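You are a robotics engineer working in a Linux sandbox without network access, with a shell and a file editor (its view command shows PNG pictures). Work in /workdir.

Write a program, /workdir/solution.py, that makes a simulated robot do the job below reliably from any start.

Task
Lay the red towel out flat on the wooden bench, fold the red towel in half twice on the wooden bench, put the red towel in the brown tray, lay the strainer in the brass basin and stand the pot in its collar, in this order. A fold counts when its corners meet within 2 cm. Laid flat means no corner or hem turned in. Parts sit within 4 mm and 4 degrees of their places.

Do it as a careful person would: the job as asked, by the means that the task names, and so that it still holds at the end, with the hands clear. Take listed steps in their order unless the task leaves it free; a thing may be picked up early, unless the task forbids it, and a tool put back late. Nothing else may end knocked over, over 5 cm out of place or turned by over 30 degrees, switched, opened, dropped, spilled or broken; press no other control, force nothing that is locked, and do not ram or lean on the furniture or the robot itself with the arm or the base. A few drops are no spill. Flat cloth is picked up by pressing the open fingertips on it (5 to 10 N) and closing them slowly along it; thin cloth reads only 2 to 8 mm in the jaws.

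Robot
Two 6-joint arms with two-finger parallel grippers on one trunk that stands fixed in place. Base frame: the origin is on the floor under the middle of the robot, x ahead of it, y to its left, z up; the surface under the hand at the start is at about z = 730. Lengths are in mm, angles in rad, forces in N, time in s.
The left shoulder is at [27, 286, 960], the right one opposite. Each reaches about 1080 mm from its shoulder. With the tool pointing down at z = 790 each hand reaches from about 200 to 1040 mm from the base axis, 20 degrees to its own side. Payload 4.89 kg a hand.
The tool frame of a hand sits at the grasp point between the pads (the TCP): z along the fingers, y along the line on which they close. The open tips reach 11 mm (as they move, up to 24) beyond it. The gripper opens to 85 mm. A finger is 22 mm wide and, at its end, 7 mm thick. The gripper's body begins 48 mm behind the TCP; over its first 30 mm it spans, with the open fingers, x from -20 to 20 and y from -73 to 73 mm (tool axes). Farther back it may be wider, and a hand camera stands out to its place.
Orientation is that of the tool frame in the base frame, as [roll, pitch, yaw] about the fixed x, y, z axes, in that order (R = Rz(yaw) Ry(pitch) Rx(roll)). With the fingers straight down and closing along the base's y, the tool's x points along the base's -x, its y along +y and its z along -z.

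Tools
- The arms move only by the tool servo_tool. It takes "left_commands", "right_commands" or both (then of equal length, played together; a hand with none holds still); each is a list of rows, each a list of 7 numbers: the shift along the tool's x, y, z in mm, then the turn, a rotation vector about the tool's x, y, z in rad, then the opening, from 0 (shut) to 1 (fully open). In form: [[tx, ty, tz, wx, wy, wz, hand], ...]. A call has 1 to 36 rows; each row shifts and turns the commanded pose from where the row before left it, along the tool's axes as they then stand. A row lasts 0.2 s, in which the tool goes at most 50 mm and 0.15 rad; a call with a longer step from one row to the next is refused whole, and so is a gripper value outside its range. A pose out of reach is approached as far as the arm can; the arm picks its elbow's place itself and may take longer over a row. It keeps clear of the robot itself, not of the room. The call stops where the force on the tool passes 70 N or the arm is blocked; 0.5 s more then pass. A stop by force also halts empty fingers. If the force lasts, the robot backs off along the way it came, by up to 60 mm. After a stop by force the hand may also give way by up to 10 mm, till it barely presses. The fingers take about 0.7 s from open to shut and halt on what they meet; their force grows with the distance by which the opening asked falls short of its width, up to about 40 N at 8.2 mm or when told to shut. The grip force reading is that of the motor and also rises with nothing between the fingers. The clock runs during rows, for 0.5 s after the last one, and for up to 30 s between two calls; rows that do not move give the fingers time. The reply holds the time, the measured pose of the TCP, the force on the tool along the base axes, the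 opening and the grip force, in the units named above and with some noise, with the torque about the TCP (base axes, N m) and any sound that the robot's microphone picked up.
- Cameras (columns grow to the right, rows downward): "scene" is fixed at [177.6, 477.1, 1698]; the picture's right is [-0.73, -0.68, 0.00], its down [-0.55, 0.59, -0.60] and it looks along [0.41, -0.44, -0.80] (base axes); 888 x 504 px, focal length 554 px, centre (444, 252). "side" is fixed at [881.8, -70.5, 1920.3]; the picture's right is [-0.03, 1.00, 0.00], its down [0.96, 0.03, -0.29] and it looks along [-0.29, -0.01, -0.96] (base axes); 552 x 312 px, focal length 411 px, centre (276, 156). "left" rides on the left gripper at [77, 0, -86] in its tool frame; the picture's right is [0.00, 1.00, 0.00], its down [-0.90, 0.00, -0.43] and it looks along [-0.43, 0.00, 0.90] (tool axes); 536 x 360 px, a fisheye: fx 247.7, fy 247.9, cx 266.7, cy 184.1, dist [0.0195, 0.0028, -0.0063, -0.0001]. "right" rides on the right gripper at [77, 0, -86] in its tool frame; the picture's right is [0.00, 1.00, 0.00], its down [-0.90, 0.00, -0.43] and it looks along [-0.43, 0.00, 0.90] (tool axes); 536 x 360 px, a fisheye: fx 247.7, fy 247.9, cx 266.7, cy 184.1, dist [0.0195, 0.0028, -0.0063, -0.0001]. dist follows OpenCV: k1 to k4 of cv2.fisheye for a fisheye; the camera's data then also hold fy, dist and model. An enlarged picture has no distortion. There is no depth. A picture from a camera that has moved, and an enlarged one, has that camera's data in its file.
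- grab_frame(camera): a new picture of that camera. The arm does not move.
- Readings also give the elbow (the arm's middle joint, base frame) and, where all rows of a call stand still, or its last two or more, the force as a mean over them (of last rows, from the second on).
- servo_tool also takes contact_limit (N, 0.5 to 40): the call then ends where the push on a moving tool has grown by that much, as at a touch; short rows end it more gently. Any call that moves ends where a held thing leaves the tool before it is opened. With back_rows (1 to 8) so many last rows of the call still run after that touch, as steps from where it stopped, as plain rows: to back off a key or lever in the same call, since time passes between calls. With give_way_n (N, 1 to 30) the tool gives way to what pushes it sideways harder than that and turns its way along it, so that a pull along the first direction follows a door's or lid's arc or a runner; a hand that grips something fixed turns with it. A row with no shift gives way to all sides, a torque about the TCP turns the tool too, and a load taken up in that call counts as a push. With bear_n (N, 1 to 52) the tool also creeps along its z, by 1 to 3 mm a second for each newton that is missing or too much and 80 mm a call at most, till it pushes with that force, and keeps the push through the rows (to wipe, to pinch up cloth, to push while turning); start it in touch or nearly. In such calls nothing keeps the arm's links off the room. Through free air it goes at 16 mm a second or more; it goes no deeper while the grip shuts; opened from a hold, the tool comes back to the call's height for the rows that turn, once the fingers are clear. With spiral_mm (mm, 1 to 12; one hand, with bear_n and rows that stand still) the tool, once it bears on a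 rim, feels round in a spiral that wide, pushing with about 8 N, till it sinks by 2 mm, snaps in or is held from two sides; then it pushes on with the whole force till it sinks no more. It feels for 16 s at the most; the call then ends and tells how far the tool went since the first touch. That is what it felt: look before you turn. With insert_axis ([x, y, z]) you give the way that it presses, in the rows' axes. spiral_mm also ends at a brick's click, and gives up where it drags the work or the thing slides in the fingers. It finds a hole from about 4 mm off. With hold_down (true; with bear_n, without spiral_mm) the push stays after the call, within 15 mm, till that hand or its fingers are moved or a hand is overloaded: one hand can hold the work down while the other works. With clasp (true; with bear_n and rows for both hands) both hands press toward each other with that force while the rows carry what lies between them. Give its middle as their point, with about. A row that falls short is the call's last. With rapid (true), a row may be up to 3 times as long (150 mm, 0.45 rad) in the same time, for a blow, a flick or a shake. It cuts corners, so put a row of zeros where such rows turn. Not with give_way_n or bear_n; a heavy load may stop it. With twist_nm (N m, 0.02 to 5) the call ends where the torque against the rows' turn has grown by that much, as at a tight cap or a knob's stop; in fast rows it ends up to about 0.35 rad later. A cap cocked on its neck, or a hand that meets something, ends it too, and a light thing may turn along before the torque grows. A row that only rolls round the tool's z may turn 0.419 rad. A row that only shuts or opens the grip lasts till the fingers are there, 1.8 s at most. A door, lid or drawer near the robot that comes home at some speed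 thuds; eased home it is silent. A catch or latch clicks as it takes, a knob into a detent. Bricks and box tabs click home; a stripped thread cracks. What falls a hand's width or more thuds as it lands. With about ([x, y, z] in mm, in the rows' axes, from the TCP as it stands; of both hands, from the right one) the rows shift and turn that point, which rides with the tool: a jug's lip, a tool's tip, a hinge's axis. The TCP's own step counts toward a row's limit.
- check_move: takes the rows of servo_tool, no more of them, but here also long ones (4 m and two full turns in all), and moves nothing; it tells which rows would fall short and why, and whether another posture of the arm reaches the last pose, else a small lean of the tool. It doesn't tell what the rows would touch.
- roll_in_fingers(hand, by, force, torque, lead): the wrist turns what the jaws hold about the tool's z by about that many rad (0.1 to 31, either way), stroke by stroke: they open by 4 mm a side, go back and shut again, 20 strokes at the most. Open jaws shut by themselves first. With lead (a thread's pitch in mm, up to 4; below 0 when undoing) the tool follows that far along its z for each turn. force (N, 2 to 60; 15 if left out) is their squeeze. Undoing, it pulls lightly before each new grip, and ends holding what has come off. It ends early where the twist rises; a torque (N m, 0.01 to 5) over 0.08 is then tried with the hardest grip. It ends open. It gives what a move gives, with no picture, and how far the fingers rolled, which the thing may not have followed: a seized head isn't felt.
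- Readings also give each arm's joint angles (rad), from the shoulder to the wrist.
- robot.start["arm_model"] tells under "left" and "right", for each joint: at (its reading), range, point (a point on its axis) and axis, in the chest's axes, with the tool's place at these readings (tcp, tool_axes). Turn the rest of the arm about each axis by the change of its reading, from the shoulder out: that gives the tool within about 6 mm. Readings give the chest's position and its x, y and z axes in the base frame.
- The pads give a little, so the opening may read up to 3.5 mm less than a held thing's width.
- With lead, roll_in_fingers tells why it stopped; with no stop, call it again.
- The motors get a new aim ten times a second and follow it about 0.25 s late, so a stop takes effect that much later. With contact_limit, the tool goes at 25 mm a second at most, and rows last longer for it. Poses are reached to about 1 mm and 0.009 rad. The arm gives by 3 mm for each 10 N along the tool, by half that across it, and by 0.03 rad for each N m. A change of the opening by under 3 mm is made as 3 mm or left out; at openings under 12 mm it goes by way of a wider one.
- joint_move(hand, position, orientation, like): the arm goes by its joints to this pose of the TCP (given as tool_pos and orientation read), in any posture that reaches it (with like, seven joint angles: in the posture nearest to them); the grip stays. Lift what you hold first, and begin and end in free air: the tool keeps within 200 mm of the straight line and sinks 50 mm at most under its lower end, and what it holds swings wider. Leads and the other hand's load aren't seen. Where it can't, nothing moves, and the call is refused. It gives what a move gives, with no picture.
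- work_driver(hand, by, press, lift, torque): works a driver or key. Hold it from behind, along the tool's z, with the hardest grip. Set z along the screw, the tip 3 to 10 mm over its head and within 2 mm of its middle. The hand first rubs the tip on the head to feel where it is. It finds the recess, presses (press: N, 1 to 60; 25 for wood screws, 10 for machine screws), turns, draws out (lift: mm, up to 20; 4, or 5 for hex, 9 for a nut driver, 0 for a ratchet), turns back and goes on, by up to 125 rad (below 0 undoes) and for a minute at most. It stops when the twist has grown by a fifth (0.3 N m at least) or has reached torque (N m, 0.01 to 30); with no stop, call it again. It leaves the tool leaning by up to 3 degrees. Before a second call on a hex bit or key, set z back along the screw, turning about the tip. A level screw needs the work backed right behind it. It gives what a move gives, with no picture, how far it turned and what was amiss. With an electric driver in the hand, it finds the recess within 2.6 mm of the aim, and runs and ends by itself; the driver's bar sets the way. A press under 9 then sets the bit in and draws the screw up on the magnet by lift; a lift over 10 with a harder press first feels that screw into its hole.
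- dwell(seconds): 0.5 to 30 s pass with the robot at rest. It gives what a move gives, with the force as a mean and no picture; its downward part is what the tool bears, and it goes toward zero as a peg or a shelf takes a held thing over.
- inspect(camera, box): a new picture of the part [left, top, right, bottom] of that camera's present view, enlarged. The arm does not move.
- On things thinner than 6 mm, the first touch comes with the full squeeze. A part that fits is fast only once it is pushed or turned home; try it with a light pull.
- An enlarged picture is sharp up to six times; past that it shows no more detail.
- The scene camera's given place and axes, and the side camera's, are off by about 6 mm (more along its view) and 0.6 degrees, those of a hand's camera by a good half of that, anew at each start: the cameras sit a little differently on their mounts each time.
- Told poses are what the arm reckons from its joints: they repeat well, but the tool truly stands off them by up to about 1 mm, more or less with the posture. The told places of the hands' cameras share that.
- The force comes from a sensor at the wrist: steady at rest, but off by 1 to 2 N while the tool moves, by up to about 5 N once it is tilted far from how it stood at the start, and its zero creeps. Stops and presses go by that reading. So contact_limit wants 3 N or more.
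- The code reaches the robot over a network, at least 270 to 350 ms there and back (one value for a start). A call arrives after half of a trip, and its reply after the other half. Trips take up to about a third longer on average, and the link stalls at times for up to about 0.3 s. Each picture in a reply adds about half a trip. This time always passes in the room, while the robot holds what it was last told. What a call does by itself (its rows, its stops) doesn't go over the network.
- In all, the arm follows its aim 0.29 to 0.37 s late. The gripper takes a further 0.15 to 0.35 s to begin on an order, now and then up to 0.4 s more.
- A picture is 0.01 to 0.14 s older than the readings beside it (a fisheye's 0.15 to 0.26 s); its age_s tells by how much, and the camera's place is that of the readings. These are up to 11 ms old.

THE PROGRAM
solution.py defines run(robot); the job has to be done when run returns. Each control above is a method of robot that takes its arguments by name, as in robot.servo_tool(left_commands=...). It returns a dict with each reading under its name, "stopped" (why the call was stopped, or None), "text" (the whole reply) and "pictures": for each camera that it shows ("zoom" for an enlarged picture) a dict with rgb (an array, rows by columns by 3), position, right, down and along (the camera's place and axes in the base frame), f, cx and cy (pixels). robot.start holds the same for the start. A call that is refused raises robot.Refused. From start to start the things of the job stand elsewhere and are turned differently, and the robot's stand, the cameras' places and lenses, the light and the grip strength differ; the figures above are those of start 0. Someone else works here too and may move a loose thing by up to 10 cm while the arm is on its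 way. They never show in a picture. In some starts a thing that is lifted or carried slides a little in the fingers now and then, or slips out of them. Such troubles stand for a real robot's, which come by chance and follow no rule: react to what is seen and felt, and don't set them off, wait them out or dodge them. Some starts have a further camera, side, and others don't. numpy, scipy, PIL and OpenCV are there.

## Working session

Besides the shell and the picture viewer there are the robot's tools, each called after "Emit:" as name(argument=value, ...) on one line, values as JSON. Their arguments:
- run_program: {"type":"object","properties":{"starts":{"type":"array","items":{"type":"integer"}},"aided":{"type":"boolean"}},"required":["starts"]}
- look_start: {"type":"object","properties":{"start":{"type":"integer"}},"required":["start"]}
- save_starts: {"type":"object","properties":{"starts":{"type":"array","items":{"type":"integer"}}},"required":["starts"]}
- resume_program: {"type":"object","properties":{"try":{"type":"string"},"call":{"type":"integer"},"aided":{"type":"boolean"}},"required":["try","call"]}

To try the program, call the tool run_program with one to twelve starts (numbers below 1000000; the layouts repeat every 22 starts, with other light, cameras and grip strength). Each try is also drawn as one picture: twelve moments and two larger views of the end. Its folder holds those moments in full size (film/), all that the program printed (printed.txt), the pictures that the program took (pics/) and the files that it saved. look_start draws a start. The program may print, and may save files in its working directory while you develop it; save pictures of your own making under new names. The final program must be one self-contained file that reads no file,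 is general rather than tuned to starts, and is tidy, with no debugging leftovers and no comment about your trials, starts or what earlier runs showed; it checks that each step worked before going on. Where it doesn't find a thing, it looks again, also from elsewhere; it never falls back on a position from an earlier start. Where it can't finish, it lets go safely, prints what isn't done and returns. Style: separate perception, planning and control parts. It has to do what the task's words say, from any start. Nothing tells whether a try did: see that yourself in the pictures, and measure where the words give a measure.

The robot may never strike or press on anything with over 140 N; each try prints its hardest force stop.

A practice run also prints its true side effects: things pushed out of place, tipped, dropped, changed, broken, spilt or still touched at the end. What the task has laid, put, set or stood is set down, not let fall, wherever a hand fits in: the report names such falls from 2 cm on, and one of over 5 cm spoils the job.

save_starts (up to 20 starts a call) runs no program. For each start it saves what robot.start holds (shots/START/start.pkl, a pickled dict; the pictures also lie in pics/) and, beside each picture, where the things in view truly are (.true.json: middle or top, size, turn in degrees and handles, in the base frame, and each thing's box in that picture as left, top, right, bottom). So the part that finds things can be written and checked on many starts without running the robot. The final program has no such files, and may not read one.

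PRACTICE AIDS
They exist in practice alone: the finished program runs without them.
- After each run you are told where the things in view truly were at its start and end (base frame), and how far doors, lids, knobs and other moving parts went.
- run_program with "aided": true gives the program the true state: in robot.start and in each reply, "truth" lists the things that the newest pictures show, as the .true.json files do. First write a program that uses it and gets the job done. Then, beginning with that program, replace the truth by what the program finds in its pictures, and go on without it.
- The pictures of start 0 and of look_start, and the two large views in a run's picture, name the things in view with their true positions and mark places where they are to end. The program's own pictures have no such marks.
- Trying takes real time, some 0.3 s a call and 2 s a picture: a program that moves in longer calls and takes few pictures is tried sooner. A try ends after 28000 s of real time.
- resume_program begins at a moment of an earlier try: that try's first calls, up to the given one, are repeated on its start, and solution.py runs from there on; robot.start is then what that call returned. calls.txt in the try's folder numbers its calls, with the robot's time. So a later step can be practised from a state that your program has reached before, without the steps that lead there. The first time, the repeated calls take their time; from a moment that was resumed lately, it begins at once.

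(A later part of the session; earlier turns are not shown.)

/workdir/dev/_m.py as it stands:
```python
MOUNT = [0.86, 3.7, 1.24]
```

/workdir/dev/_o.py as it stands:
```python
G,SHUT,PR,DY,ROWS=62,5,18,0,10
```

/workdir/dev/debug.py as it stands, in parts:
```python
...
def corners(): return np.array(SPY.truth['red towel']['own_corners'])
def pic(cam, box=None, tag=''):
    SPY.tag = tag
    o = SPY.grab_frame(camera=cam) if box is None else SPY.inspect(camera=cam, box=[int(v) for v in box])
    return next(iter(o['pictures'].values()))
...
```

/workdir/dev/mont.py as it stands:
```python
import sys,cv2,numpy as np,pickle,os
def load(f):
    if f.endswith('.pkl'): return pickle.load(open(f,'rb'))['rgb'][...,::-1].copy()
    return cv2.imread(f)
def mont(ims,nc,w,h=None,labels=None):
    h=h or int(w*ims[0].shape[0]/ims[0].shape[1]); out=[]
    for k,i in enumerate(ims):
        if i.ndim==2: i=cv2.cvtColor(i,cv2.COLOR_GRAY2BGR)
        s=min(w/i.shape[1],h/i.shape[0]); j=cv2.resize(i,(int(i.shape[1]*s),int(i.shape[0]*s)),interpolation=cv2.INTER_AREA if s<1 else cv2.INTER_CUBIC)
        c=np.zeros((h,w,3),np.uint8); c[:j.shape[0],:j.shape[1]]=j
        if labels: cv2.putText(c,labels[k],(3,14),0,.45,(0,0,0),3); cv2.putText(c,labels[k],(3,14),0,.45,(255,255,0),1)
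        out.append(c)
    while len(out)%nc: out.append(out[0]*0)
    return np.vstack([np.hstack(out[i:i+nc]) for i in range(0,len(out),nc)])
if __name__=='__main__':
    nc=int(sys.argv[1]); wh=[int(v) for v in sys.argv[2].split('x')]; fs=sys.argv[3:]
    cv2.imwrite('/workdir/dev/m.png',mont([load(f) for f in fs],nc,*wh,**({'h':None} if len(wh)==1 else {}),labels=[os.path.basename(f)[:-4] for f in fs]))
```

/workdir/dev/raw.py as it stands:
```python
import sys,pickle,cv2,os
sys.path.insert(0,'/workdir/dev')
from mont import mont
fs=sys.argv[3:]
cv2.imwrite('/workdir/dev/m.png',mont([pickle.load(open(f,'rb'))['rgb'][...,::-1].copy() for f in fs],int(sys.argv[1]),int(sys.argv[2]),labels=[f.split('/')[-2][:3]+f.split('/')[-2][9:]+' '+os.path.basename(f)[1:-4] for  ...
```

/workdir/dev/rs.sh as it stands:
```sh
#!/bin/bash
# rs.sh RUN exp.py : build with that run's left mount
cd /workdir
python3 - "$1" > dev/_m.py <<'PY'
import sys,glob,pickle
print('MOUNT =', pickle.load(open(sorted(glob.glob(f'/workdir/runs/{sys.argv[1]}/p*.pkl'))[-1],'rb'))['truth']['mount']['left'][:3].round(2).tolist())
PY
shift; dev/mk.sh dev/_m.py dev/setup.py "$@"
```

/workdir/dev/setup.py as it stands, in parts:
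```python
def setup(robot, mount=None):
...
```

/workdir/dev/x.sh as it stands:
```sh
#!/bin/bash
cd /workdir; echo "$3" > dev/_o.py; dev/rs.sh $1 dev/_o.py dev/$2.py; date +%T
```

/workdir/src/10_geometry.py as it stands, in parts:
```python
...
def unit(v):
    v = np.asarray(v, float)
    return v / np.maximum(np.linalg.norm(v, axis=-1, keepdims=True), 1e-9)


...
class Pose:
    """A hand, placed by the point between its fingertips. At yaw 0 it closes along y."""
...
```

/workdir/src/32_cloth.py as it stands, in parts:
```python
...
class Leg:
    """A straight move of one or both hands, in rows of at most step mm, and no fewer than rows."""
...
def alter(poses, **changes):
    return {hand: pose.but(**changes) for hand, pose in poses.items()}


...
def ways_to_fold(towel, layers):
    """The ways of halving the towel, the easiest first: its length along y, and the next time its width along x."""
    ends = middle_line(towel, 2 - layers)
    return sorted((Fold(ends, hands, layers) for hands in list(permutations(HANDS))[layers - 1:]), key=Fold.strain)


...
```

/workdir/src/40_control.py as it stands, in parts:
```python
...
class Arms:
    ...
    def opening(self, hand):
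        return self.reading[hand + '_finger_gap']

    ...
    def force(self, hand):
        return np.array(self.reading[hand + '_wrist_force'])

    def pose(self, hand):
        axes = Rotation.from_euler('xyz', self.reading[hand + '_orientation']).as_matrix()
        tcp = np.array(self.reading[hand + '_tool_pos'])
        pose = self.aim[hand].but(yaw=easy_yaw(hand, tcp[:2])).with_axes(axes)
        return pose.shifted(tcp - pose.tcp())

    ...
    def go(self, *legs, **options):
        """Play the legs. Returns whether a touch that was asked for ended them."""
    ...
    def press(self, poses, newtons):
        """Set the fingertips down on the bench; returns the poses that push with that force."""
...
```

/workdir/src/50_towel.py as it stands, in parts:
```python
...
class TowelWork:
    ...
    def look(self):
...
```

```bash
cd /workdir && cut -c1-330 runs/061_start129/log.txt; ls runs/061_start129
```

```text
  [7] t=474.8 l [646.6, -0.1, 406.0] F[0.2, -0.5, -0.8] g85.1 r [519.8, -470.1, 260.9] F[-1.0, -0.6, -0.3] g85.1 
pic 1 look [[418, -65, 736], [415, -64, 731], [709, -80, 733], [703, -85, 737]] 0.51 744.0
ST pre1 [[0, 0, 0], [0, 1, 0], [1, 1, 0], [1, 0, 0]]
== fold
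check every row is in reach
ST pre2 [[418, -65, 736], [415, -64, 731], [709, -80, 733], [703, -85, 737]]
  [15] t=479.8 l [574.0, 116.6, 128.8] F[0.7, 0.1, 0.3] g62.3 r [561.1, -61.2, 127.0] F[-0.4, -0.8, 0.3] g62.3 
  [21] t=481.9 l [574.8, 115.1, 19.8] F[-0.1, 0.6, 5.1] g62.9 r [561.8, -62.2, 20.7] F[-0.8, -0.7, 5.0] g62.3 
  [96] t=493.3 l [574.7, 114.2, 28.8] F[0.4, -0.4, -0.5] g3.6 r [561.3, -62.5, 30.1] F[-0.7, -0.5, 0.0] g3.6 
GAP [('r', 3.6, [561.0, -62.0]), ('l', 3.6, [575.0, 115.0])]
pic 2 took2 [[445, -65, 736], [436, -62, 731], [688, -74, 736], [676, -81, 738]] 0.42 765.0
ST took2 [[445, -65, 736], [436, -62, 731], [688, -74, 736], [676, -81, 738]]
  [118] t=496.5 l [574.4, 115.8, 183.3] F[-0.1, -0.7, -1.2] g3.6 r [560.6, -61.5, 183.1] F[-0.3, 0.1, -0.1] g3.6 
pic 3 hang2 [[546, -72, 776], [568, -56, 755], [573, -59, 757], [569, -74, 778]] 0.07 918.0
ST hang2 [[546, -72, 776], [568, -56, 755], [573, -59, 757], [569, -74, 778]]
  [172] t=503.8 l [633.4, 111.3, 33.6] F[0.8, -0.3, -1.8] g3.6 r [619.7, -66.2, 33.6] F[-0.7, -0.7, 2.0] g3.6 
  [184] t=505.7 l [671.3, 108.2, 97.4] F[1.1, -0.3, -2.1] g24.3 r [658.5, -69.8, 96.6] F[-0.9, -0.6, 1.9] g24.3 
  [192] t=509.8 l [648.5, 0.6, 405.3] F[1.0, 0.2, -1.3] g85.1 r [521.8, -469.1, 262.3] F[-0.1, 0.2, 0.5] g85.1 
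pic 4 hang2 [[493, -69, 742], [474, -55, 731], [480, -58, 731], [501, -73, 731]] 0.27 762.0
-- is_folded (2, np.True_, array([166., 216.]), np.float64(0.286), np.float64(0.015))
pic 5 pre3 [[493, -69, 742], [474, -55, 731], [480, -58, 731], [501, -73, 731]] 0.27 762.0
ST pre3 [[493, -69, 742], [474, -55, 731], [480, -58, 731], [501, -73, 731]]
== find_tray
  [200] t=513.2 r [473.5, -630.6, 305.9] F[-0.2, -0.5, 0.6] g85.1 
pic 6 find_tray [[493, -69, 742], [474, -55, 731], [480, -58, 731], [501, -73, 731]] 0.27 762.0
  [211] t=519.7 l [628.9, 108.9, 126.0] F[0.0, -0.3, -0.4] g70.5 r [615.7, -63.3, 123.6] F[-0.7, -0.4, 0.3] g72.0 
  [219] t=522.6 l [630.5, 109.0, 18.4] F[-0.1, 0.8, 6.5] g70.9 r [616.6, -63.1, 19.3] F[-2.0, -1.4, 8.7] g71.2 
  [240] t=525.9 l [594.2, 112.1, 29.9] F[0.9, -2.9, 1.0] g5.1 r [581.6, -60.7, 31.1] F[0.6, 1.5, 1.9] g4.0 
pic 7 took3 [[499, -75, 744], [468, -52, 731], [470, -55, 731], [491, -70, 731]] 0.21 766.0
ST took3 [[499, -75, 744], [468, -52, 731], [470, -55, 731], [491, -70, 731]]
  [267] t=529.6 l [594.6, 112.3, 217.5] F[0.4, -2.4, -1.3] g5.1 r [581.0, -61.5, 217.2] F[-0.3, 1.5, 0.3] g3.6 
pic 8 hang3 [[563, -83, 842], [566, -50, 809], [581, -22, 771], [581, -58, 791]] 0.08 953.0
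ST hang3 [[563, -83, 842], [566, -50, 809], [581, -22, 771], [581, -58, 791]]
  [313] t=536.8 l [379.0, -559.9, 213.8] F[-0.1, -6.9, -1.9] g5.1 r [383.3, -737.0, 216.5] F[-0.9, 6.2, 2.0] g3.6 
  [349] t=542.4 l [356.1, -560.7, 52.6] F[-0.5, -5.1, -0.8] g5.1 r [351.7, -739.0, 51.3] F[-0.6, 4.3, 1.8] g3.6 left hand out of reach, approached as far as the arm can: row 23 (row 23: the arm would meet the other arm; short by 6.0 mm and 0.017 rad)
   joints [1.103, 1.407, 0.0, 0.412, 2.367, 1.386, -0.461] [-1.096, 0.312, 0.0, 2.295, 2.555, 1.656, -2.642]
Traceback (most recent call last):
  File "solution.py", line 1729, in run
    try: _run(SPY)
         ~~~~^^^^^
  File "solution.py", line 1684, in run
    a.go(*plan.laid(scene.tray)); st('laid', scene.tray.xy, 200)
    ~~~~^^^^^^^^^^^^^^^^^^^^^^^^
  File "solution.py", line 1193, in go
    raise Trouble(stopped or 'a pose was out of reach')
<run_path>.Trouble: a pose was out of reach

calls.txt
film
film.png
log.txt
p001_look.pkl
p002_took2.pkl
p003_hang2.pkl
p004_hang2.pkl
p005_pre3.pkl
p006_find_tray.pkl
p007_took3.pkl
p008_hang3.pkl
pics
printed.txt
solution.py
```

```bash
cd /workdir && for r in 055 056 057 058 059 060; do echo $r; cat runs/${r}_*/printed.txt; grep -E "^pic|t=" runs/${r}_*/log.txt | cut -c1-170 | tail -n 12; done
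```

```text
055
flat [431 212 750] [[-13, -400, -17], [273, -411, -14], [290, -7, -19]] 750.0
[array([419.98577614,  18.84694698]), array([716.7724387 ,   4.52514768])] [[424.11650483  17.21234249]
 [712.04030356   2.07690014]]
[2.5, 2.9]
took [430 195 750] [[-13, -365, -17], [275, -377, -14], [291, -4, -19]] 752.0
hang [424  38 761] [[1, -31, -6], [286, -29, -6], [289, -23, -4]] 959.0
laid [414 -64 731] [[4, -1, 4], [289, -21, 6], [295, -16, 2]] 756.0
fold1 [415 -64 731] [[3, -1, 5], [288, -21, 6], [294, -16, 2]] 744.0
[3.2, 4.0]
took [445 -67 731] [[5, -1, 5], [224, -17, 7], [227, -18, 3]] 766.0
hang [566 -60 772] [[-18, -20, 17], [7, -15, 9], [7, -16, 5]] 917.0
laid [592 -71 733] [[-23, -11, -2], [8, -5, 3], [4, -6, 2]] 770.0
fold2 [592 -72 733] [[-23, -10, -2], [8, -4, 3], [5, -6, 2]] 756.0
  [124] t=476.8 l [575.5, 116.6, 129.9] F[0.3, -0.4, -0.5] g60.4 r [561.2, -56.9, 125.4] F[-0.3, -1.1, 0.3] g60.4 
  [127] t=478.9 l [575.8, 113.9, 20.6] F[-0.4, 0.2, 3.3] g60.4 r [561.6, -56.7, 21.1] F[-1.1, -1.0, 5.1] g60.4 
  [154] t=484.5 l [574.6, 114.8, 31.7] F[-0.1, -2.3, -0.6] g3.2 r [561.5, -55.9, 32.4] F[-0.3, 1.6, -0.2] g4.0 
pic 8 took [[450, -68, 736], [445, -67, 731], [672, -85, 734], [669, -84, 738]] 0.41 766.0
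  [171] t=487.5 l [575.8, 113.3, 184.0] F[-0.1, -1.0, -0.9] g3.2 r [562.0, -56.7, 184.6] F[-0.6, 0.3, -0.2] g4.0 
pic 9 hang [[548, -80, 789], [566, -60, 772], [573, -76, 777], [573, -75, 781]] 0.08 917.0
  [200] t=493.2 l [507.3, 120.5, 37.5] F[-0.9, -3.2, 0.8] g3.2 r [493.1, -51.0, 38.8] F[0.2, 2.5, 3.4] g4.0 
pic 10 laid [[569, -82, 731], [592, -71, 733], [596, -77, 735], [600, -76, 736]] 0.22 770.0
  [238] t=501.7 l [479.3, 123.1, 100.9] F[-0.3, -0.3, 0.1] g23.9 r [465.3, -49.7, 100.3] F[0.4, -0.8, -1.1] g23.9 
  [244] t=505.8 l [646.8, -0.2, 405.1] F[0.6, 0.5, -0.1] g85.1 r [519.9, -470.0, 261.9] F[-0.8, -0.6, 0.1] g85.1 
pic 11 laid [[569, -82, 731], [592, -72, 733], [597, -78, 735], [600, -76, 736]] 0.26 756.0
pic 12 fold2 [[569, -82, 731], [592, -72, 733], [597, -78, 735], [600, -76, 736]] 0.26 756.0
056
[array([419.99487291,  18.47223104]), array([716.99254349,   4.41250954])] [[423.96394186  17.29860338]
 [712.08798422   2.1947215 ]]
[2.9, 2.9]
fold1 [432 -70 731] [[-13, -24, 13], [273, -38, 8], [277, -38, 3]] 744.0
[2.5, 7.2]
took [445 -71 731] [[-3, -21, 18], [239, -33, 8], [248, -32, 6]] 757.0
hang [591 -89 756] [[-26, -12, 7], [2, -17, 36], [6, -2, 3]] 908.0
laid [ 702 -106  745] [[-13, -7, -14], [-34, -6, -1], [-1, 4, 2]] 764.0
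fold2 [ 702 -107  745] [[-13, -6, -14], [-33, -6, -1], [-1, 5, 2]] 756.0
[5.1, 9.7]
took [ 705 -109  744] [[-13, -6, -13], [-33, -4, 0], [-1, 5, 3]] 775.0
hang [ 397 -718  810] [[-23, -7, 5], [1, -18, 35], [3, 1, 3]] 952.0
EXC Trouble('a pose was out of reach')
  [172] t=506.4 l [518.7, 92.7, 85.6] F[-1.1, -0.4, 0.7] g23.9 r [509.6, -79.7, 85.8] F[0.2, -0.2, -1.7] g23.6 
  [176] t=511.8 l [646.2, 2.4, 406.1] F[-0.1, -0.5, -0.6] g85.1 r [520.0, -469.0, 259.9] F[-0.5, 0.0, 0.6] g85.1 
pic 7 laid [[689, -113, 731], [702, -107, 745], [701, -102, 747], [669, -113, 744]] 0.27 756.0
pic 8 fold2 [[689, -113, 731], [702, -107, 745], [701, -102, 747], [669, -113, 744]] 0.27 756.0
  [182] t=517.5 l [589.1, 76.2, 126.0] F[0.3, -0.2, 0.1] g71.2 r [567.0, -94.3, 125.0] F[-0.2, -1.2, 0.4] g70.5 
  [185] t=519.7 l [589.4, 76.5, 18.1] F[0.3, 0.7, 5.4] g71.6 r [569.7, -94.6, 18.9] F[-0.3, -1.5, 6.6] g71.2 
  [202] t=523.6 l [623.2, 72.4, 32.3] F[0.1, -1.3, -0.7] g5.1 r [602.0, -98.1, 32.6] F[-0.3, 0.7, -0.5] g9.7 
pic 9 took [[692, -115, 731], [705, -109, 744], [704, -104, 747], [672, -113, 744]] 0.19 775.0
  [237] t=532.3 l [451.8, -416.9, 204.8] F[0.1, -6.7, -1.6] g5.1 r [453.8, -597.5, 209.2] F[-0.8, 6.3, 1.3] g9.7 
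  [244] t=534.4 l [389.8, -548.4, 202.3] F[0.3, -10.0, -0.8] g5.1 r [397.6, -732.2, 209.3] F[-0.9, 9.3, 2.1] g9.7 
pic 10 hang [[374, -725, 815], [397, -718, 810], [400, -717, 813], [398, -736, 845]] 0.07 952.0
  [254] t=537.1 l [310.1, -547.9, 162.9] F[-0.4, -9.2, -1.9] g5.1 r [293.7, -731.8, 158.6] F[0.4, 8.6, 2.6] g9.7 left hand out of reach, approached as far as the arm can:
057
EXC Trouble('a pose was out of reach')
pic 5 hang2 [[493, -88, 749], [478, -77, 731], [484, -81, 731], [508, -88, 742]] 0.26 767.0
pic 6 pre3 [[493, -88, 749], [478, -77, 731], [484, -81, 731], [508, -88, 742]] 0.26 767.0
  [211] t=498.8 r [474.0, -629.7, 306.2] F[-0.5, -0.4, 0.6] g84.7 
pic 7 find_tray [[493, -88, 749], [478, -77, 731], [484, -81, 731], [508, -88, 742]] 0.26 767.0
  [220] t=505.6 l [626.2, 86.4, 126.0] F[0.1, -0.1, -0.1] g69.9 r [616.9, -88.0, 123.9] F[-0.7, -0.7, 0.8] g72.0 
  [225] t=507.7 l [628.3, 86.8, 18.6] F[0.1, 0.9, 5.6] g70.9 r [616.2, -87.3, 19.3] F[-1.4, -0.9, 7.3] g72.8 
  [244] t=511.7 l [591.6, 88.9, 32.7] F[0.5, -1.2, -0.4] g3.6 r [580.7, -84.4, 33.2] F[-0.3, 1.2, 0.5] g7.6 
  [285] t=519.9 l [403.7, -490.7, 210.3] F[0.2, -3.1, -0.1] g3.6 r [407.8, -668.7, 221.0] F[-0.5, 2.3, 0.8] g7.6 
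  [293] t=521.4 l [381.1, -560.2, 209.4] F[-0.3, -3.9, -1.1] g3.6 r [387.1, -739.3, 220.8] F[-0.8, 3.9, 0.8] g7.6 
pic 8 find_tray [[368, -750, 842], [375, -726, 818], [388, -737, 819], [377, -737, 800]] 0.08 954.0
  [337] t=529.0 l [357.1, -561.2, 41.9] F[-0.1, -1.7, 0.0] g3.2 r [355.8, -740.7, 45.9] F[0.1, 0.9, 1.0] g7.6 
  [350] t=531.8 l [356.0, -550.3, 58.3] F[-0.1, -0.6, 0.9] g24.3 r [359.1, -740.9, 81.1] F[-0.4, -0.6, 0.1] g23.6 left hand out of reach, approached as far as the arm can
058
pic 6 hang2 [[548, -99, 775], [492, -3, 731], [565, -44, 735], [571, -96, 776]] 0.13 918.0
  [218] t=488.4 l [638.1, 83.1, 33.5] F[0.3, -1.9, -1.3] g3.6 r [628.1, -94.0, 33.9] F[-0.9, 2.2, 1.9] g2.5 
  [228] t=490.3 l [677.1, 82.1, 96.8] F[1.2, 0.4, -2.3] g24.3 r [667.4, -95.9, 97.1] F[-1.3, -0.3, 1.9] g24.3 
  [233] t=494.4 l [646.7, -0.7, 405.0] F[0.5, -0.1, -0.5] g85.1 r [521.1, -470.0, 261.6] F[-0.8, -0.1, 0.3] g85.1 
pic 7 hang2 [[486, -96, 745], [416, 26, 731], [468, -12, 731], [497, -93, 740]] 0.32 769.0
pic 8 pre3 [[486, -96, 745], [416, 26, 731], [468, -12, 731], [497, -93, 740]] 0.32 769.0
  [242] t=500.1 l [619.8, 83.1, 126.7] F[0.4, -0.1, 0.0] g70.5 r [605.3, -93.1, 124.5] F[-0.3, -1.1, 0.2] g72.4 
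  [248] t=502.2 l [620.4, 81.3, 19.1] F[-0.7, -0.5, 7.4] g71.2 r [605.6, -92.7, 17.5] F[0.0, -0.6, 4.7] g72.8 
  [265] t=505.5 l [584.7, 85.4, 30.9] F[0.8, -1.0, 0.7] g6.1 r [570.1, -89.6, 29.6] F[-0.1, 0.1, 0.2] g5.5 
pic 9 took3 [[484, -95, 741], [416, 33, 731], [467, -10, 731], [496, -92, 739]] 0.25 768.0
  [286] t=509.4 l [584.4, 84.9, 217.5] F[-0.1, -0.6, -0.8] g5.1 r [570.6, -90.0, 218.3] F[0.0, -0.4, 0.2] g5.5 
pic 10 hang3 [[542, -101, 842], [561, 32, 753], [583, -3, 743], [556, -104, 844]] 0.09 949.0
059
62 0 18 0 [3.6, 4.0] [12, 12] [29, 28, -33, -31] [44, 44, -46, -43] hang [110, 120, 125, 114] 4.0
  [4] t=474.8 l [646.6, 0.0, 406.0] F[0.0, -0.2, -0.6] g85.1 r [519.9, -470.2, 260.0] F[-0.5, -0.6, 0.0] g85.1 
pic 1 look [[418, -65, 736], [415, -64, 731], [709, -80, 733], [703, -85, 737]] 0.51 744.0
  [8] t=480.3 l [573.6, 116.8, 128.3] F[0.1, 0.1, 0.0] g62.3 r [562.4, -63.0, 128.3] F[0.0, -0.5, 0.1] g62.3 
  [11] t=482.4 l [576.0, 114.7, 19.9] F[-1.2, -0.3, 4.1] g62.9 r [562.4, -61.6, 20.9] F[-1.2, -1.0, 5.2] g62.3 
  [28] t=487.0 l [575.0, 114.1, 25.5] F[0.0, -0.1, 11.5] g3.6 r [562.0, -61.3, 26.3] F[-1.9, 0.1, 11.6] g4.0 
pic 2 shut [[447, -67, 736], [443, -67, 731], [676, -81, 733], [672, -84, 738]] 0.41 760.0
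  [38] t=489.4 l [575.1, 115.3, 68.8] F[-0.2, -2.9, -1.1] g3.6 r [561.3, -61.8, 68.7] F[-0.6, 2.5, 0.5] g4.0 
pic 3 up [[462, -67, 735], [459, -67, 731], [663, -77, 733], [660, -81, 737]] 0.36 804.0
  [49] t=492.3 l [575.2, 115.4, 194.7] F[-0.1, -2.8, -1.4] g3.6 r [561.4, -61.7, 193.8] F[-0.6, 2.4, 0.1] g4.0 
pic 4 hang [[546, -75, 790], [567, -63, 780], [572, -65, 775], [572, -74, 786]] 0.07 929.0
060
62 5 18 0 [8.7, 4.8] [14, 13] [30, 29, -28, -29] [44, 43, -41, -42] hang [115, 123, 131, 113] 4.8
  [4] t=474.8 l [646.6, -0.1, 406.0] F[0.4, -0.7, -1.0] g85.1 r [519.8, -470.1, 260.9] F[-0.6, -0.3, -0.1] g85.1 
pic 1 look [[418, -65, 736], [415, -64, 731], [709, -80, 733], [703, -85, 737]] 0.51 744.0
  [8] t=479.7 l [573.7, 116.9, 128.5] F[-0.1, -0.5, -0.1] g62.3 r [561.0, -61.6, 127.3] F[-0.5, -1.1, 0.4] g62.3 
  [11] t=481.8 l [574.5, 114.8, 20.0] F[-0.4, 0.3, 3.7] g62.3 r [561.9, -62.0, 20.7] F[-1.6, -1.3, 5.5] g62.3 
  [31] t=487.1 l [576.0, 114.1, 25.9] F[-0.1, 0.3, 14.0] g8.7 r [562.5, -61.8, 26.3] F[-0.9, -0.2, 13.3] g4.8 
pic 2 shut [[448, -68, 737], [444, -67, 731], [681, -81, 734], [674, -85, 738]] 0.42 761.0
  [42] t=489.6 l [574.6, 115.5, 68.2] F[0.0, -2.3, -1.2] g4.4 r [560.2, -62.4, 68.3] F[-0.2, 1.3, 0.0] g4.8 
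pic 3 up [[462, -67, 737], [458, -67, 731], [668, -76, 733], [661, -80, 737]] 0.37 802.0
  [53] t=492.4 l [574.5, 114.9, 194.0] F[-0.1, -0.6, -0.8] g4.4 r [561.2, -62.4, 193.7] F[-0.4, -0.3, 0.0] g4.8 
pic 4 hang [[547, -71, 785], [571, -62, 777], [577, -63, 769], [574, -73, 787]] 0.07 927.0
```

```bash
cd /workdir && python3 dev/raw.py 3 520 runs/061_start129/p00{2,3,4,5,7,8}*.pkl
```

```text
(no output)
```

View /workdir/dev/m.png

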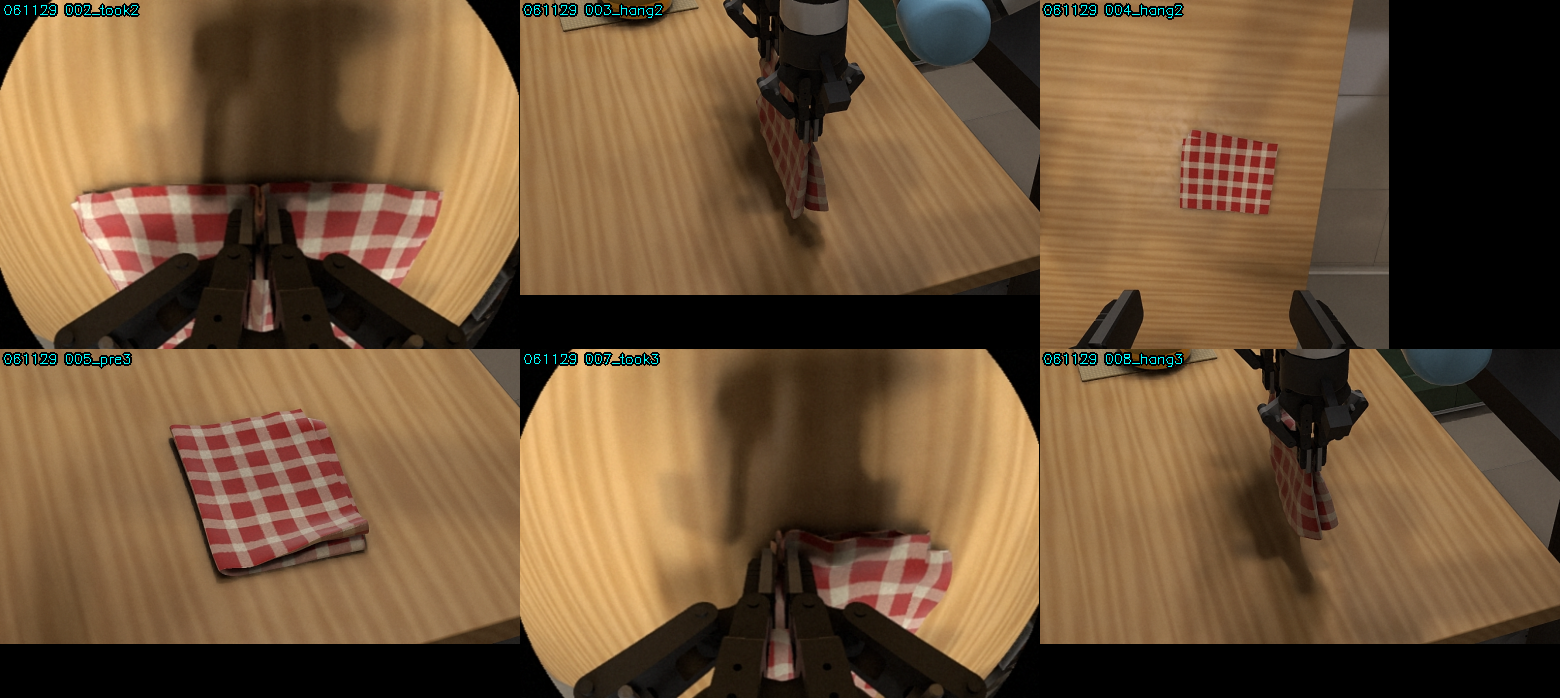

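```bash
cd /workdir && sed -n '131,142p' runs/061_start129/calls.txt | cut -c1-900; echo; sed -n '131,140p' runs/059_start129/calls.txt | cut -c1-900; grep -B3 -A3 GAP runs/057*/log.txt runs/058*/log.txt | cut -c1-220
```

```text
131 472.5 s grab_frame
132 473.0 s grab_frame
133 473.5 s grab_frame
134 474.8 s servo_tool
135 475.1 s inspect
136 476.2 s check_move
137 479.8 s servo_tool
138 481.9 s servo_tool
139 493.3 s servo_tool
140 493.6 s grab_frame
141 496.5 s servo_tool
142 496.9 s inspect

131 472.5 s grab_frame
132 473.0 s grab_frame
133 473.5 s grab_frame
134 474.8 s servo_tool
135 475.1 s inspect
136 480.3 s servo_tool
137 482.4 s servo_tool
138 487.0 s servo_tool
139 487.3 s inspect
140 489.4 s servo_tool
runs/057_start129/log.txt-  [13] t=440.4 l [700.3, 4.2, 128.2] F[0.0, 0.1, 0.3] g61.9 r [439.1, 17.8, 129.9] F[-0.7, -1.0, 0.1] g62.3 
runs/057_start129/log.txt-  [16] t=442.5 l [699.8, 4.9, 19.5] F[-0.3, -0.4, 3.2] g62.3 r [439.2, 15.9, 19.7] F[0.1, -0.5, 3.2] g62.9 
runs/057_start129/log.txt-  [35] t=447.7 l [699.2, 5.8, 32.1] F[0.1, 0.1, -0.7] g3.2 r [438.8, 16.8, 32.6] F[-0.4, -0.6, 0.1] g3.2 
runs/057_start129/log.txt:GAP [('r', 3.2, [439.0, 17.0]), ('l', 3.2, [700.0, 5.0])]
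runs/057_start129/log.txt-  [47] t=450.8 l [698.9, 6.5, 233.6] F[0.3, -0.1, -1.4] g3.2 r [439.8, 17.2, 233.0] F[-0.1, -0.5, -0.2] g3.2 
runs/057_start129/log.txt-pic 2 hang1 [[424, 5, 765], [425, 39, 771], [715, 12, 767], [710, 7, 764]] 0.08 955.0
runs/057_start129/log.txt-ST hang1 [[424, 5, 765], [425, 39, 771], [715, 12, 767], [710, 7, 764]]
--
runs/057_start129/log.txt-  [105] t=470.6 l [572.8, 91.2, 128.6] F[0.5, 0.0, 0.3] g62.3 r [560.2, -80.7, 127.0] F[-0.4, -0.3, 0.3] g63.6 
runs/057_start129/log.txt-  [114] t=473.6 l [573.1, 90.0, 20.2] F[-0.6, 1.3, 3.2] g62.3 r [562.5, -81.1, 22.6] F[0.9, -0.2, 7.9] g53.6 
runs/057_start129/log.txt-  [143] t=479.5 l [572.6, 90.4, 32.3] F[0.0, -0.1, -1.0] g3.2 r [562.1, -81.3, 32.5] F[-0.3, -0.6, -0.4] g3.6 
runs/057_start129/log.txt:GAP [('r', 3.6, [562.0, -81.0]), ('l', 3.2, [573.0, 90.0])]
runs/057_start129/log.txt-  [155] t=482.1 l [572.2, 91.6, 182.4] F[0.2, -0.6, -0.4] g3.2 r [560.4, -81.7, 183.1] F[-0.6, -0.3, -0.4] g3.6 
runs/057_start129/log.txt-pic 4 hang2 [[547, -95, 776], [566, -79, 755], [571, -84, 758], [565, -93, 779]] 0.07 918.0
runs/057_start129/log.txt-ST hang2 [[547, -95, 776], [566, -79, 755], [571, -84, 758], [565, -93, 779]]
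--
runs/058_start129/log.txt-  [13] t=440.4 l [700.6, 4.6, 132.9] F[0.4, 0.0, 0.1] g31.5 r [439.4, 18.6, 134.2] F[-0.7, -1.0, 0.1] g31.9 
runs/058_start129/log.txt-  [17] t=442.6 l [700.8, 4.7, 24.5] F[-0.4, -0.1, 3.1] g31.9 r [439.6, 15.6, 24.7] F[-0.6, -0.4, 3.8] g31.9 
runs/058_start129/log.txt-  [30] t=446.8 l [699.7, 5.3, 29.1] F[0.6, 0.3, -1.1] g2.5 r [439.1, 17.1, 29.6] F[-0.4, -0.2, 0.1] g2.5 
runs/058_start129/log.txt:GAP [('r', 2.5, [439.0, 17.0]), ('l', 2.5, [700.0, 5.0])]
runs/058_start129/log.txt-pic 2 took1 [[415, -170, 733], [432, 199, 751], [723, 193, 731], [702, -185, 736]] 0.93 751.0
runs/058_start129/log.txt-ST took1 [[415, -170, 733], [432, 199, 751], [723, 193, 731], [702, -185, 736]]
runs/058_start129/log.txt-  [45] t=450.4 l [700.9, 5.6, 248.4] F[-0.3, -0.3, -1.1] g2.5 r [438.3, 17.6, 249.4] F[-0.3, -0.3, -0.3] g2.5 
--
runs/058_start129/log.txt-  [109] t=471.4 l [571.0, 86.6, 133.3] F[0.1, -0.1, -0.2] g31.9 r [562.6, -88.7, 131.3] F[-0.9, -1.0, 0.5] g32.5 
runs/058_start129/log.txt-  [113] t=473.5 l [573.1, 86.8, 24.8] F[-0.7, -0.1, 4.4] g32.5 r [563.8, -88.6, 25.5] F[-2.0, -1.2, 7.7] g32.9 
runs/058_start129/log.txt-  [137] t=477.5 l [572.0, 86.7, 29.7] F[0.3, -1.7, -0.9] g3.6 r [563.0, -89.2, 30.3] F[-0.4, 0.7, 0.5] g2.5 
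runs/058_start129/log.txt:GAP [('r', 2.5, [563.0, -89.0]), ('l', 3.6, [572.0, 87.0])]
runs/058_start129/log.txt-pic 5 took2 [[436, -93, 750], [440, -73, 731], [697, -107, 734], [691, -107, 740]] 0.46 751.0
runs/058_start129/log.txt-ST took2 [[436, -93, 750], [440, -73, 731], [697, -107, 734], [691, -107, 740]]
runs/058_start129/log.txt-  [162] t=480.7 l [571.0, 85.9, 198.3] F[0.4, -0.9, -1.3] g3.6 r [563.0, -88.8, 198.2] F[-0.3, 0.2, -0.7] g2.5 
```

```bash
cd /workdir && cat dev/tl.py; ls runs | grep -E "^04[5-9]|^05[0-4]" | tr '\n' ' '; for d in runs/048_*; do echo $d; grep -B2 "^-- is_folded" $d/log.txt | grep -v "t=" | grep -v "^--$" | cut -c1-150 | head -12; done; sed -n '/^class Fold/,/^class Stow/p' src_bak2/32_cloth.py
```

```text
import sys,re,glob
for d in sys.argv[1:]:
    out=[]; n=0
    for l in open(d+'/log.txt'):
        l=l.strip()
        if l.startswith('pic '): n=l.split()[1]
        elif l.startswith('== ') and not l.startswith(('== find','== cal','== recover','== curls')): out.append(l[3:].upper()[:4])
        elif l.startswith('!! '): out.append('<<'+l[3:60]+'>>')
        elif l.startswith('-- read_sheet'):
            s,f=eval(l[14:].replace('np.float64','float')); out.append(f'p{n}:{int(s*100)}'+('' if f is None else '['+' '.join(f"{a}{'FLNR'[int((b+45)%360//90)] if abs((b+45)%90-45)<22 else ['fl','nl','nr','fr'][int(b%360//90)]}{'' if c else '_'}" for a,b,c in f[:4])+']'))
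        elif l.startswith('-- corner_h'): out.append('H'+','.join(re.findall(r'\d+',l)))
        elif l.startswith('-- is_folded'): out.append(f'p{n}:'+re.sub(r'np\.\w+\(|array\(|[()]|np\.| ','',l[13:]))
    print(d[5:],' '.join(out)); print()
045_start111 046_start111 047_start129 048_start132 048_start133 048_start134 048_start135 048_start136 048_start137 048_start138 048_start139 048_start140 048_start141 048_start142 048_start143 049_start132 050_start140 051_start132 052_start132 053_start132 054_start132 runs/048_start132
pic 17 stroke [[733, -134, 732], [729, -137, 731], [439, -133, 731], [456, -137, 734]] 0.5 747.0
-- is_folded (1, np.True_, array([302., 212.]), np.float64(0.509), np.float64(0.004))
pic 18 stroke [[731, -140, 733], [724, -140, 731], [716, -131, 753], [729, -133, 747]] 0.27 753.0
-- is_folded (2, np.True_, array([157., 211.]), np.float64(0.266), np.float64(0.013))
pic 21 find_tray [[522, -442, 736], [476, -443, 736], [523, -463, 739], [523, -463, 737]] 0.19 780.0
-- is_folded (2, False, array([184., 198.]), np.float64(0.265), np.float64(0.101))
runs/048_start133
pic 26 stroke [[705, -198, 736], [708, -193, 734], [423, -220, 731], [410, -196, 738]] 0.51 745.0
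-- is_folded (1, np.True_, array([310., 218.]), np.float64(0.525), np.float64(0.005))
pic 27 stroke [[697, -199, 734], [703, -193, 733], [708, -207, 739], [564, -79, 747]] 0.25 755.0
-- is_folded (2, np.False_, array([161., 220.]), np.float64(0.268), np.float64(0.242))
runs/048_start134
pic 20 stroke [[433, -154, 744], [419, -134, 731], [713, -147, 731], [720, -146, 737]] 0.51 746.0
-- is_folded (1, np.True_, array([308., 215.]), np.float64(0.518), np.float64(0.006))
pic 21 stroke [[710, -151, 736], [557, 7, 745], [705, -148, 731], [715, -148, 732]] 0.28 753.0
-- is_folded (2, np.True_, array([170., 216.]), np.float64(0.274), np.float64(0.047))
pic 24 find_tray [[475, -339, 734], [361, -535, 736], [478, -675, 736], [479, -335, 732]] 0.36 785.0
-- is_folded (2, False, array([325., 313.]), np.float64(0.456), np.float64(0.317))
runs/048_start135
pic 14 stroke [[445, -185, 731], [437, -160, 731], [732, -165, 731], [728, -176, 743]] 0.52 745.0
-- is_folded (1, np.True_, array([308., 224.]), np.float64(0.538), np.float64(0.005))
pic 15 stroke [[725, -188, 748], [586, -59, 738], [728, -168, 731], [727, -182, 740]] 0.27 754.0
-- is_folded (2, np.False_, array([167., 230.]), np.float64(0.282), np.float64(0.327))
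runs/048_start136
pic 21 stroke [[801, 353, 747], [800, 352, 731], [506, 353, 738], [520, 353, 754]] 0.5 754.0
-- is_folded (1, np.True_, array([300., 213.]), np.float64(0.514), np.float64(0.001))
pic 22 stroke [[805, 351, 738], [803, 351, 731], [787, 351, 741], [803, 358, 737]] 0.26 748.0
-- is_folded (2, np.True_, array([152., 218.]), np.float64(0.256), np.float64(0.03))
pic 25 find_tray [[617, -205, 747], [614, -207, 736], [621, -193, 741], [622, -216, 736]] 0.23 768.0
-- is_folded (2, False, array([191., 238.]), np.float64(0.324), np.float64(0.034))
runs/048_start137
pic 20 stroke [[448, -142, 751], [432, -165, 738], [719, -168, 735], [701, -172, 758]] 0.48 758.0
-- is_folded (1, np.False_, array([296., 202.]), np.float64(0.458), np.float64(0.046))
runs/048_start138
pic 22 stroke [[435, -153, 740], [458, -140, 732], [731, -135, 743], [723, -145, 733]] 0.5 743.0
-- is_folded (1, np.True_, array([303., 214.]), np.float64(0.506), np.float64(0.018))
pic 23 stroke [[704, -147, 742], [710, -131, 744], [721, -142, 739], [713, -149, 731]] 0.26 749.0
-- is_folded (2, np.True_, array([158., 212.]), np.float64(0.263), np.float64(0.043))
pic 26 find_tray [[456, -592, 744], [470, -569, 736], [465, -562, 738], [462, -553, 736]] 0.18 780.0
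-- is_folded (2, False, array([202., 217.]), np.float64(0.298), np.float64(0.109))
pic 37 stroke [[374, -138, 734], [380, -142, 732], [669, -179, 747], [658, -187, 734]] 0.5 747.0
-- is_folded (1, np.True_, array([297., 209.]), np.float64(0.503), np.float64(0.003))
runs/048_start139
pic 33 recover [[431, 213, 737], [441, 224, 748], [724, 215, 736], [718, 213, 731]] 0.51 751.0
-- is_folded (1, np.True_, array([307., 216.]), np.float64(0.525), np.float64(0.002))
runs/048_start140
pic 16 stroke [[735, -168, 731], [738, -180, 738], [452, -191, 731], [438, -167, 736]] 0.53 746.0
-- is_folded (1, np.True_, array([306., 230.]), np.float64(0.532), np.float64(0.005))
pic 17 stroke [[730, -173, 731], [733, -186, 739], [733, -187, 744], [561, -52, 740]] 0.28 754.0
-- is_folded (2, False, array([190., 232.]), np.float64(0.284), np.float64(0.289))
runs/048_start141
pic 29 stroke [[727, -166, 738], [725, -139, 734], [435, -169, 731], [445, -185, 754]] 0.53 754.0
-- is_folded (1, np.True_, array([305., 230.]), np.float64(0.552), np.float64(0.004))
pic 30 stroke [[722, -164, 738], [719, -138, 733], [579, -38, 741], [719, -167, 738]] 0.28 765.0
-- is_folded (2, np.False_, array([163., 228.]), np.float64(0.285), np.float64(0.192))
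runs/048_start142
pic 20 stroke [[722, -121, 736], [721, -105, 737], [429, -113, 732], [442, -118, 731]] 0.5 746.0
-- is_folded (1, np.True_, array([305., 217.]), np.float64(0.525), np.float64(0.002))
pic 21 stroke [[719, -117, 732], [718, -99, 732], [718, -116, 745], [715, -115, 742]] 0.27 749.0
-- is_folded (2, np.True_, array([171., 230.]), np.float64(0.282), np.float64(0.013))
pic 24 find_tray [[458, -515, 736], [434, -518, 746], [456, -567, 751], [440, -550, 737]] 0.22 779.0
-- is_folded (2, False, array([183., 236.]), np.float64(0.308), np.float64(0.055))
runs/048_start143
pic 25 stroke [[406, -128, 733], [441, -140, 731], [707, -125, 731], [695, -136, 731]] 0.5 759.0
-- is_folded (1, np.True_, array([302., 207.]), np.float64(0.477), np.float64(0.037))
pic 26 stroke [[687, -127, 747], [681, -133, 739], [707, -129, 737], [696, -130, 731]] 0.26 754.0
-- is_folded (2, np.True_, array([161., 209.]), np.float64(0.259), np.float64(0.032))
pic 29 find_tray [[461, -712, 738], [489, -675, 739], [445, -676, 740], [450, -648, 736]] 0.19 786.0
-- is_folded (2, np.True_, array([179., 227.]), np.float64(0.274), np.float64(0.068))
class Fold:
    """Carry two corners over in an arc and lay them on the two that face them."""

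    def __init__(self, corners, goals, layers):
        self.pinches, self.ends, self.strokes = {}, {}, []
        way = self.way = unit((goals - corners).sum(0))
        for k, hand in enumerate(HANDS):
            hem = unit(corners[1 - k] - corners[k])
            # The second fold pushes the inner layer out, so the first one lays it that much aside.
            goal = goals[k] + 8 * hem + (4 * way + 8 * facing(hem, np.array([1, 0])) if layers == 1 else -3 * way)
            pinch = self.pinches[hand] = Pinch(corners[k] + 8 * hem, way, 40 + 2 * layers).turned(heading(hem + [1.2, 0]))
            self.ends[hand] = Pose(goal - pinch.bite * way, 5 + 5 * layers, pinch.yaw, -TRAIL * way, 0.0)
            self.strokes.append(sweeping(goal + 4 * hem - 72 * way, way, 0.035 * layers))

    def poses(self, share):
        poses = {}
        for hand, pinch in self.pinches.items():
            start, end = pinch.shut(0), self.ends[hand]
            pose = start.toward(end, 0.3 - 0.3 * np.cos(np.pi * share) + 0.4 * share)
            poses[hand] = pose.but(h=pose.h + 0.42 * dist(start.xy, end.xy) * np.sin(np.pi * share),
                                   lean=end.lean * max(0, 2 * share - 1))
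        return poses

    def legs(self, count=12):
        return [Leg(self.poses((k + 1) / count)) for k in range(count)]

    def strain(self):
        """How far an arm must stretch; the pinch, which has to be upright, counts for more."""
        return max(stretch(hand, pose.but(lean=(0, 0))) + extra
                   for share, extra in ((0, 40), (1, 0)) for hand, pose in self.poses(share).items())


def ways_to_fold(towel, layers):
    """The ways of halving the towel, the easiest first: to either side, and the next time away from the robot."""
    corners = towel.corners()
    hems = (corners.swapaxes(0, 1), corners.swapaxes(0, 1)[::-1]) if layers == 1 else (corners,)
    return sorted((Fold(*ends[:, ::left], layers) for ends in hems for left in (1, -1)), key=Fold.strain)


class Stowing:
```

```bash
cd /workdir && cat > dev/e40.py <<'E'
def zoom(tag): pic('right', [207, 150, 327, 240], tag)
def run(robot):
    w = setup(robot, MOUNT); a = w.arms; t = w.look(); K0 = corners(); plan = ways_to_fold(t, 2)[0]
    def rep(tag): print(tag, a.reading['time'], a.opening('right'), round(a.force('right')[2]), round(a.pose('right').h, 1), (corners() - K0)[:, 0].astype(int).tolist(), end=' | ')
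    along = unit(plan.pinches['left'].xy - plan.pinches['right'].xy)
    P = {h: Pose(p.xy + along * DY, 110, p.yaw, gap=G) for h, p in plan.pinches.items()}
    a.go(P); down = a.press(P, PR); shut = alter(down, gap=0.0)
    a.go(Leg(down, rows=1)); zoom('down'); rep('down')
    for g in STEPS_:
        a.go(Leg(alter(down, gap=g), rows=2)); zoom('g%d' % g); rep(g)
    a.go(Leg(alter(shut, h=8), step=10)); zoom('up8'); rep('up8')
    a.go(Leg(alter(shut, h=50), step=10)); zoom('up'); rep('up50')
    a.go(Leg(alter(shut, h=170), step=20)); zoom('hang'); print('hang', (900 - corners()[:, 2]).astype(int).tolist(), corners()[:, 1].tolist())
E
dev/x.sh 037_start129 e40 "G,PR,DY,STEPS_=62,18,0,(50,38,26,14,0)"
```

```text
09:29:43
```

Emit:
resume_program(try="055_start129", call=130, aided=true)

```text
start 129: the program ran to its end; ended at 503 s after 25 calls; force stops 0; side effects: gamchha is still touched; picture: runs/062_start129/film.png
truly, at the start (base frame, mm): red towel middle [622.0, 61.0, 751.0], its own corners [[717.0, 0.0, 731.0], [591.0, 72.0, 732.0], [570.0, -6.0, 731.0], [693.0, 124.0, 731.0]], 21% lying open; wooden bench top [678.0, -370.0, 730.0], turned 90.0 degrees; towel tray top [391.0, -663.0, 735.0], turned -91.0 degrees; brass basin middle [657.0, -512.0, 755.0], turned 160.0 degrees; brass strainer middle [628.0, -723.0, 744.0], turned -90.0 degrees; brass water pot middle [787.0, -681.0, 783.0], turned 135.0 degrees; brown tray middle [391.0, -663.0, 741.0], turned -91.0 degrees; reed mat middle [678.0, -635.0, 732.0], turned -90.0 degrees
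truly, at the end (base frame, mm): red towel middle [568.0, 25.0, 846.0], its own corners [[546.0, -75.0, 790.0], [563.0, -68.0, 779.0], [565.0, -61.0, 767.0], [565.0, -59.0, 773.0]], 7% lying open; wooden bench top [678.0, -370.0, 730.0], turned 90.0 degrees; towel tray top [391.0, -663.0, 735.0], turned -91.0 degrees; brass basin middle [657.0, -512.0, 755.0], turned 160.0 degrees; brass strainer middle [628.0, -723.0, 744.0], turned -90.0 degrees; brass water pot middle [787.0, -681.0, 783.0], turned 135.0 degrees
down 482.7 63.3 12 1.9 [0, 0, 0, 0] | 50 485.1 50.4 20 2.2 [5, 4, -6, -7] | 38 487.8 38.0 26 1.8 [16, 15, -17, -18] | 26 490.3 26.8 33 1.9 [18, 18, -19, -20] | 14 492.7 15.2 42 2.1 [23, 23, -25, -26] | 0 495.1 4.0 48 1.9 [28, 27, -28, -32] | up8 496.8 4.0 36 2.0 [28, 27, -28, -32] | up50 499.2 3.6 0 33.2 [37, 36, -26, -30] | hang [110, 121, 133, 127] [-75.0, -68.0, -61.0, -59.0]
```

```bash
cd /workdir && python3 dev/raw.py 3 500 $(ls runs/062_start129/p0*.pkl | tail -n +2)
```

```text
(no output)
```

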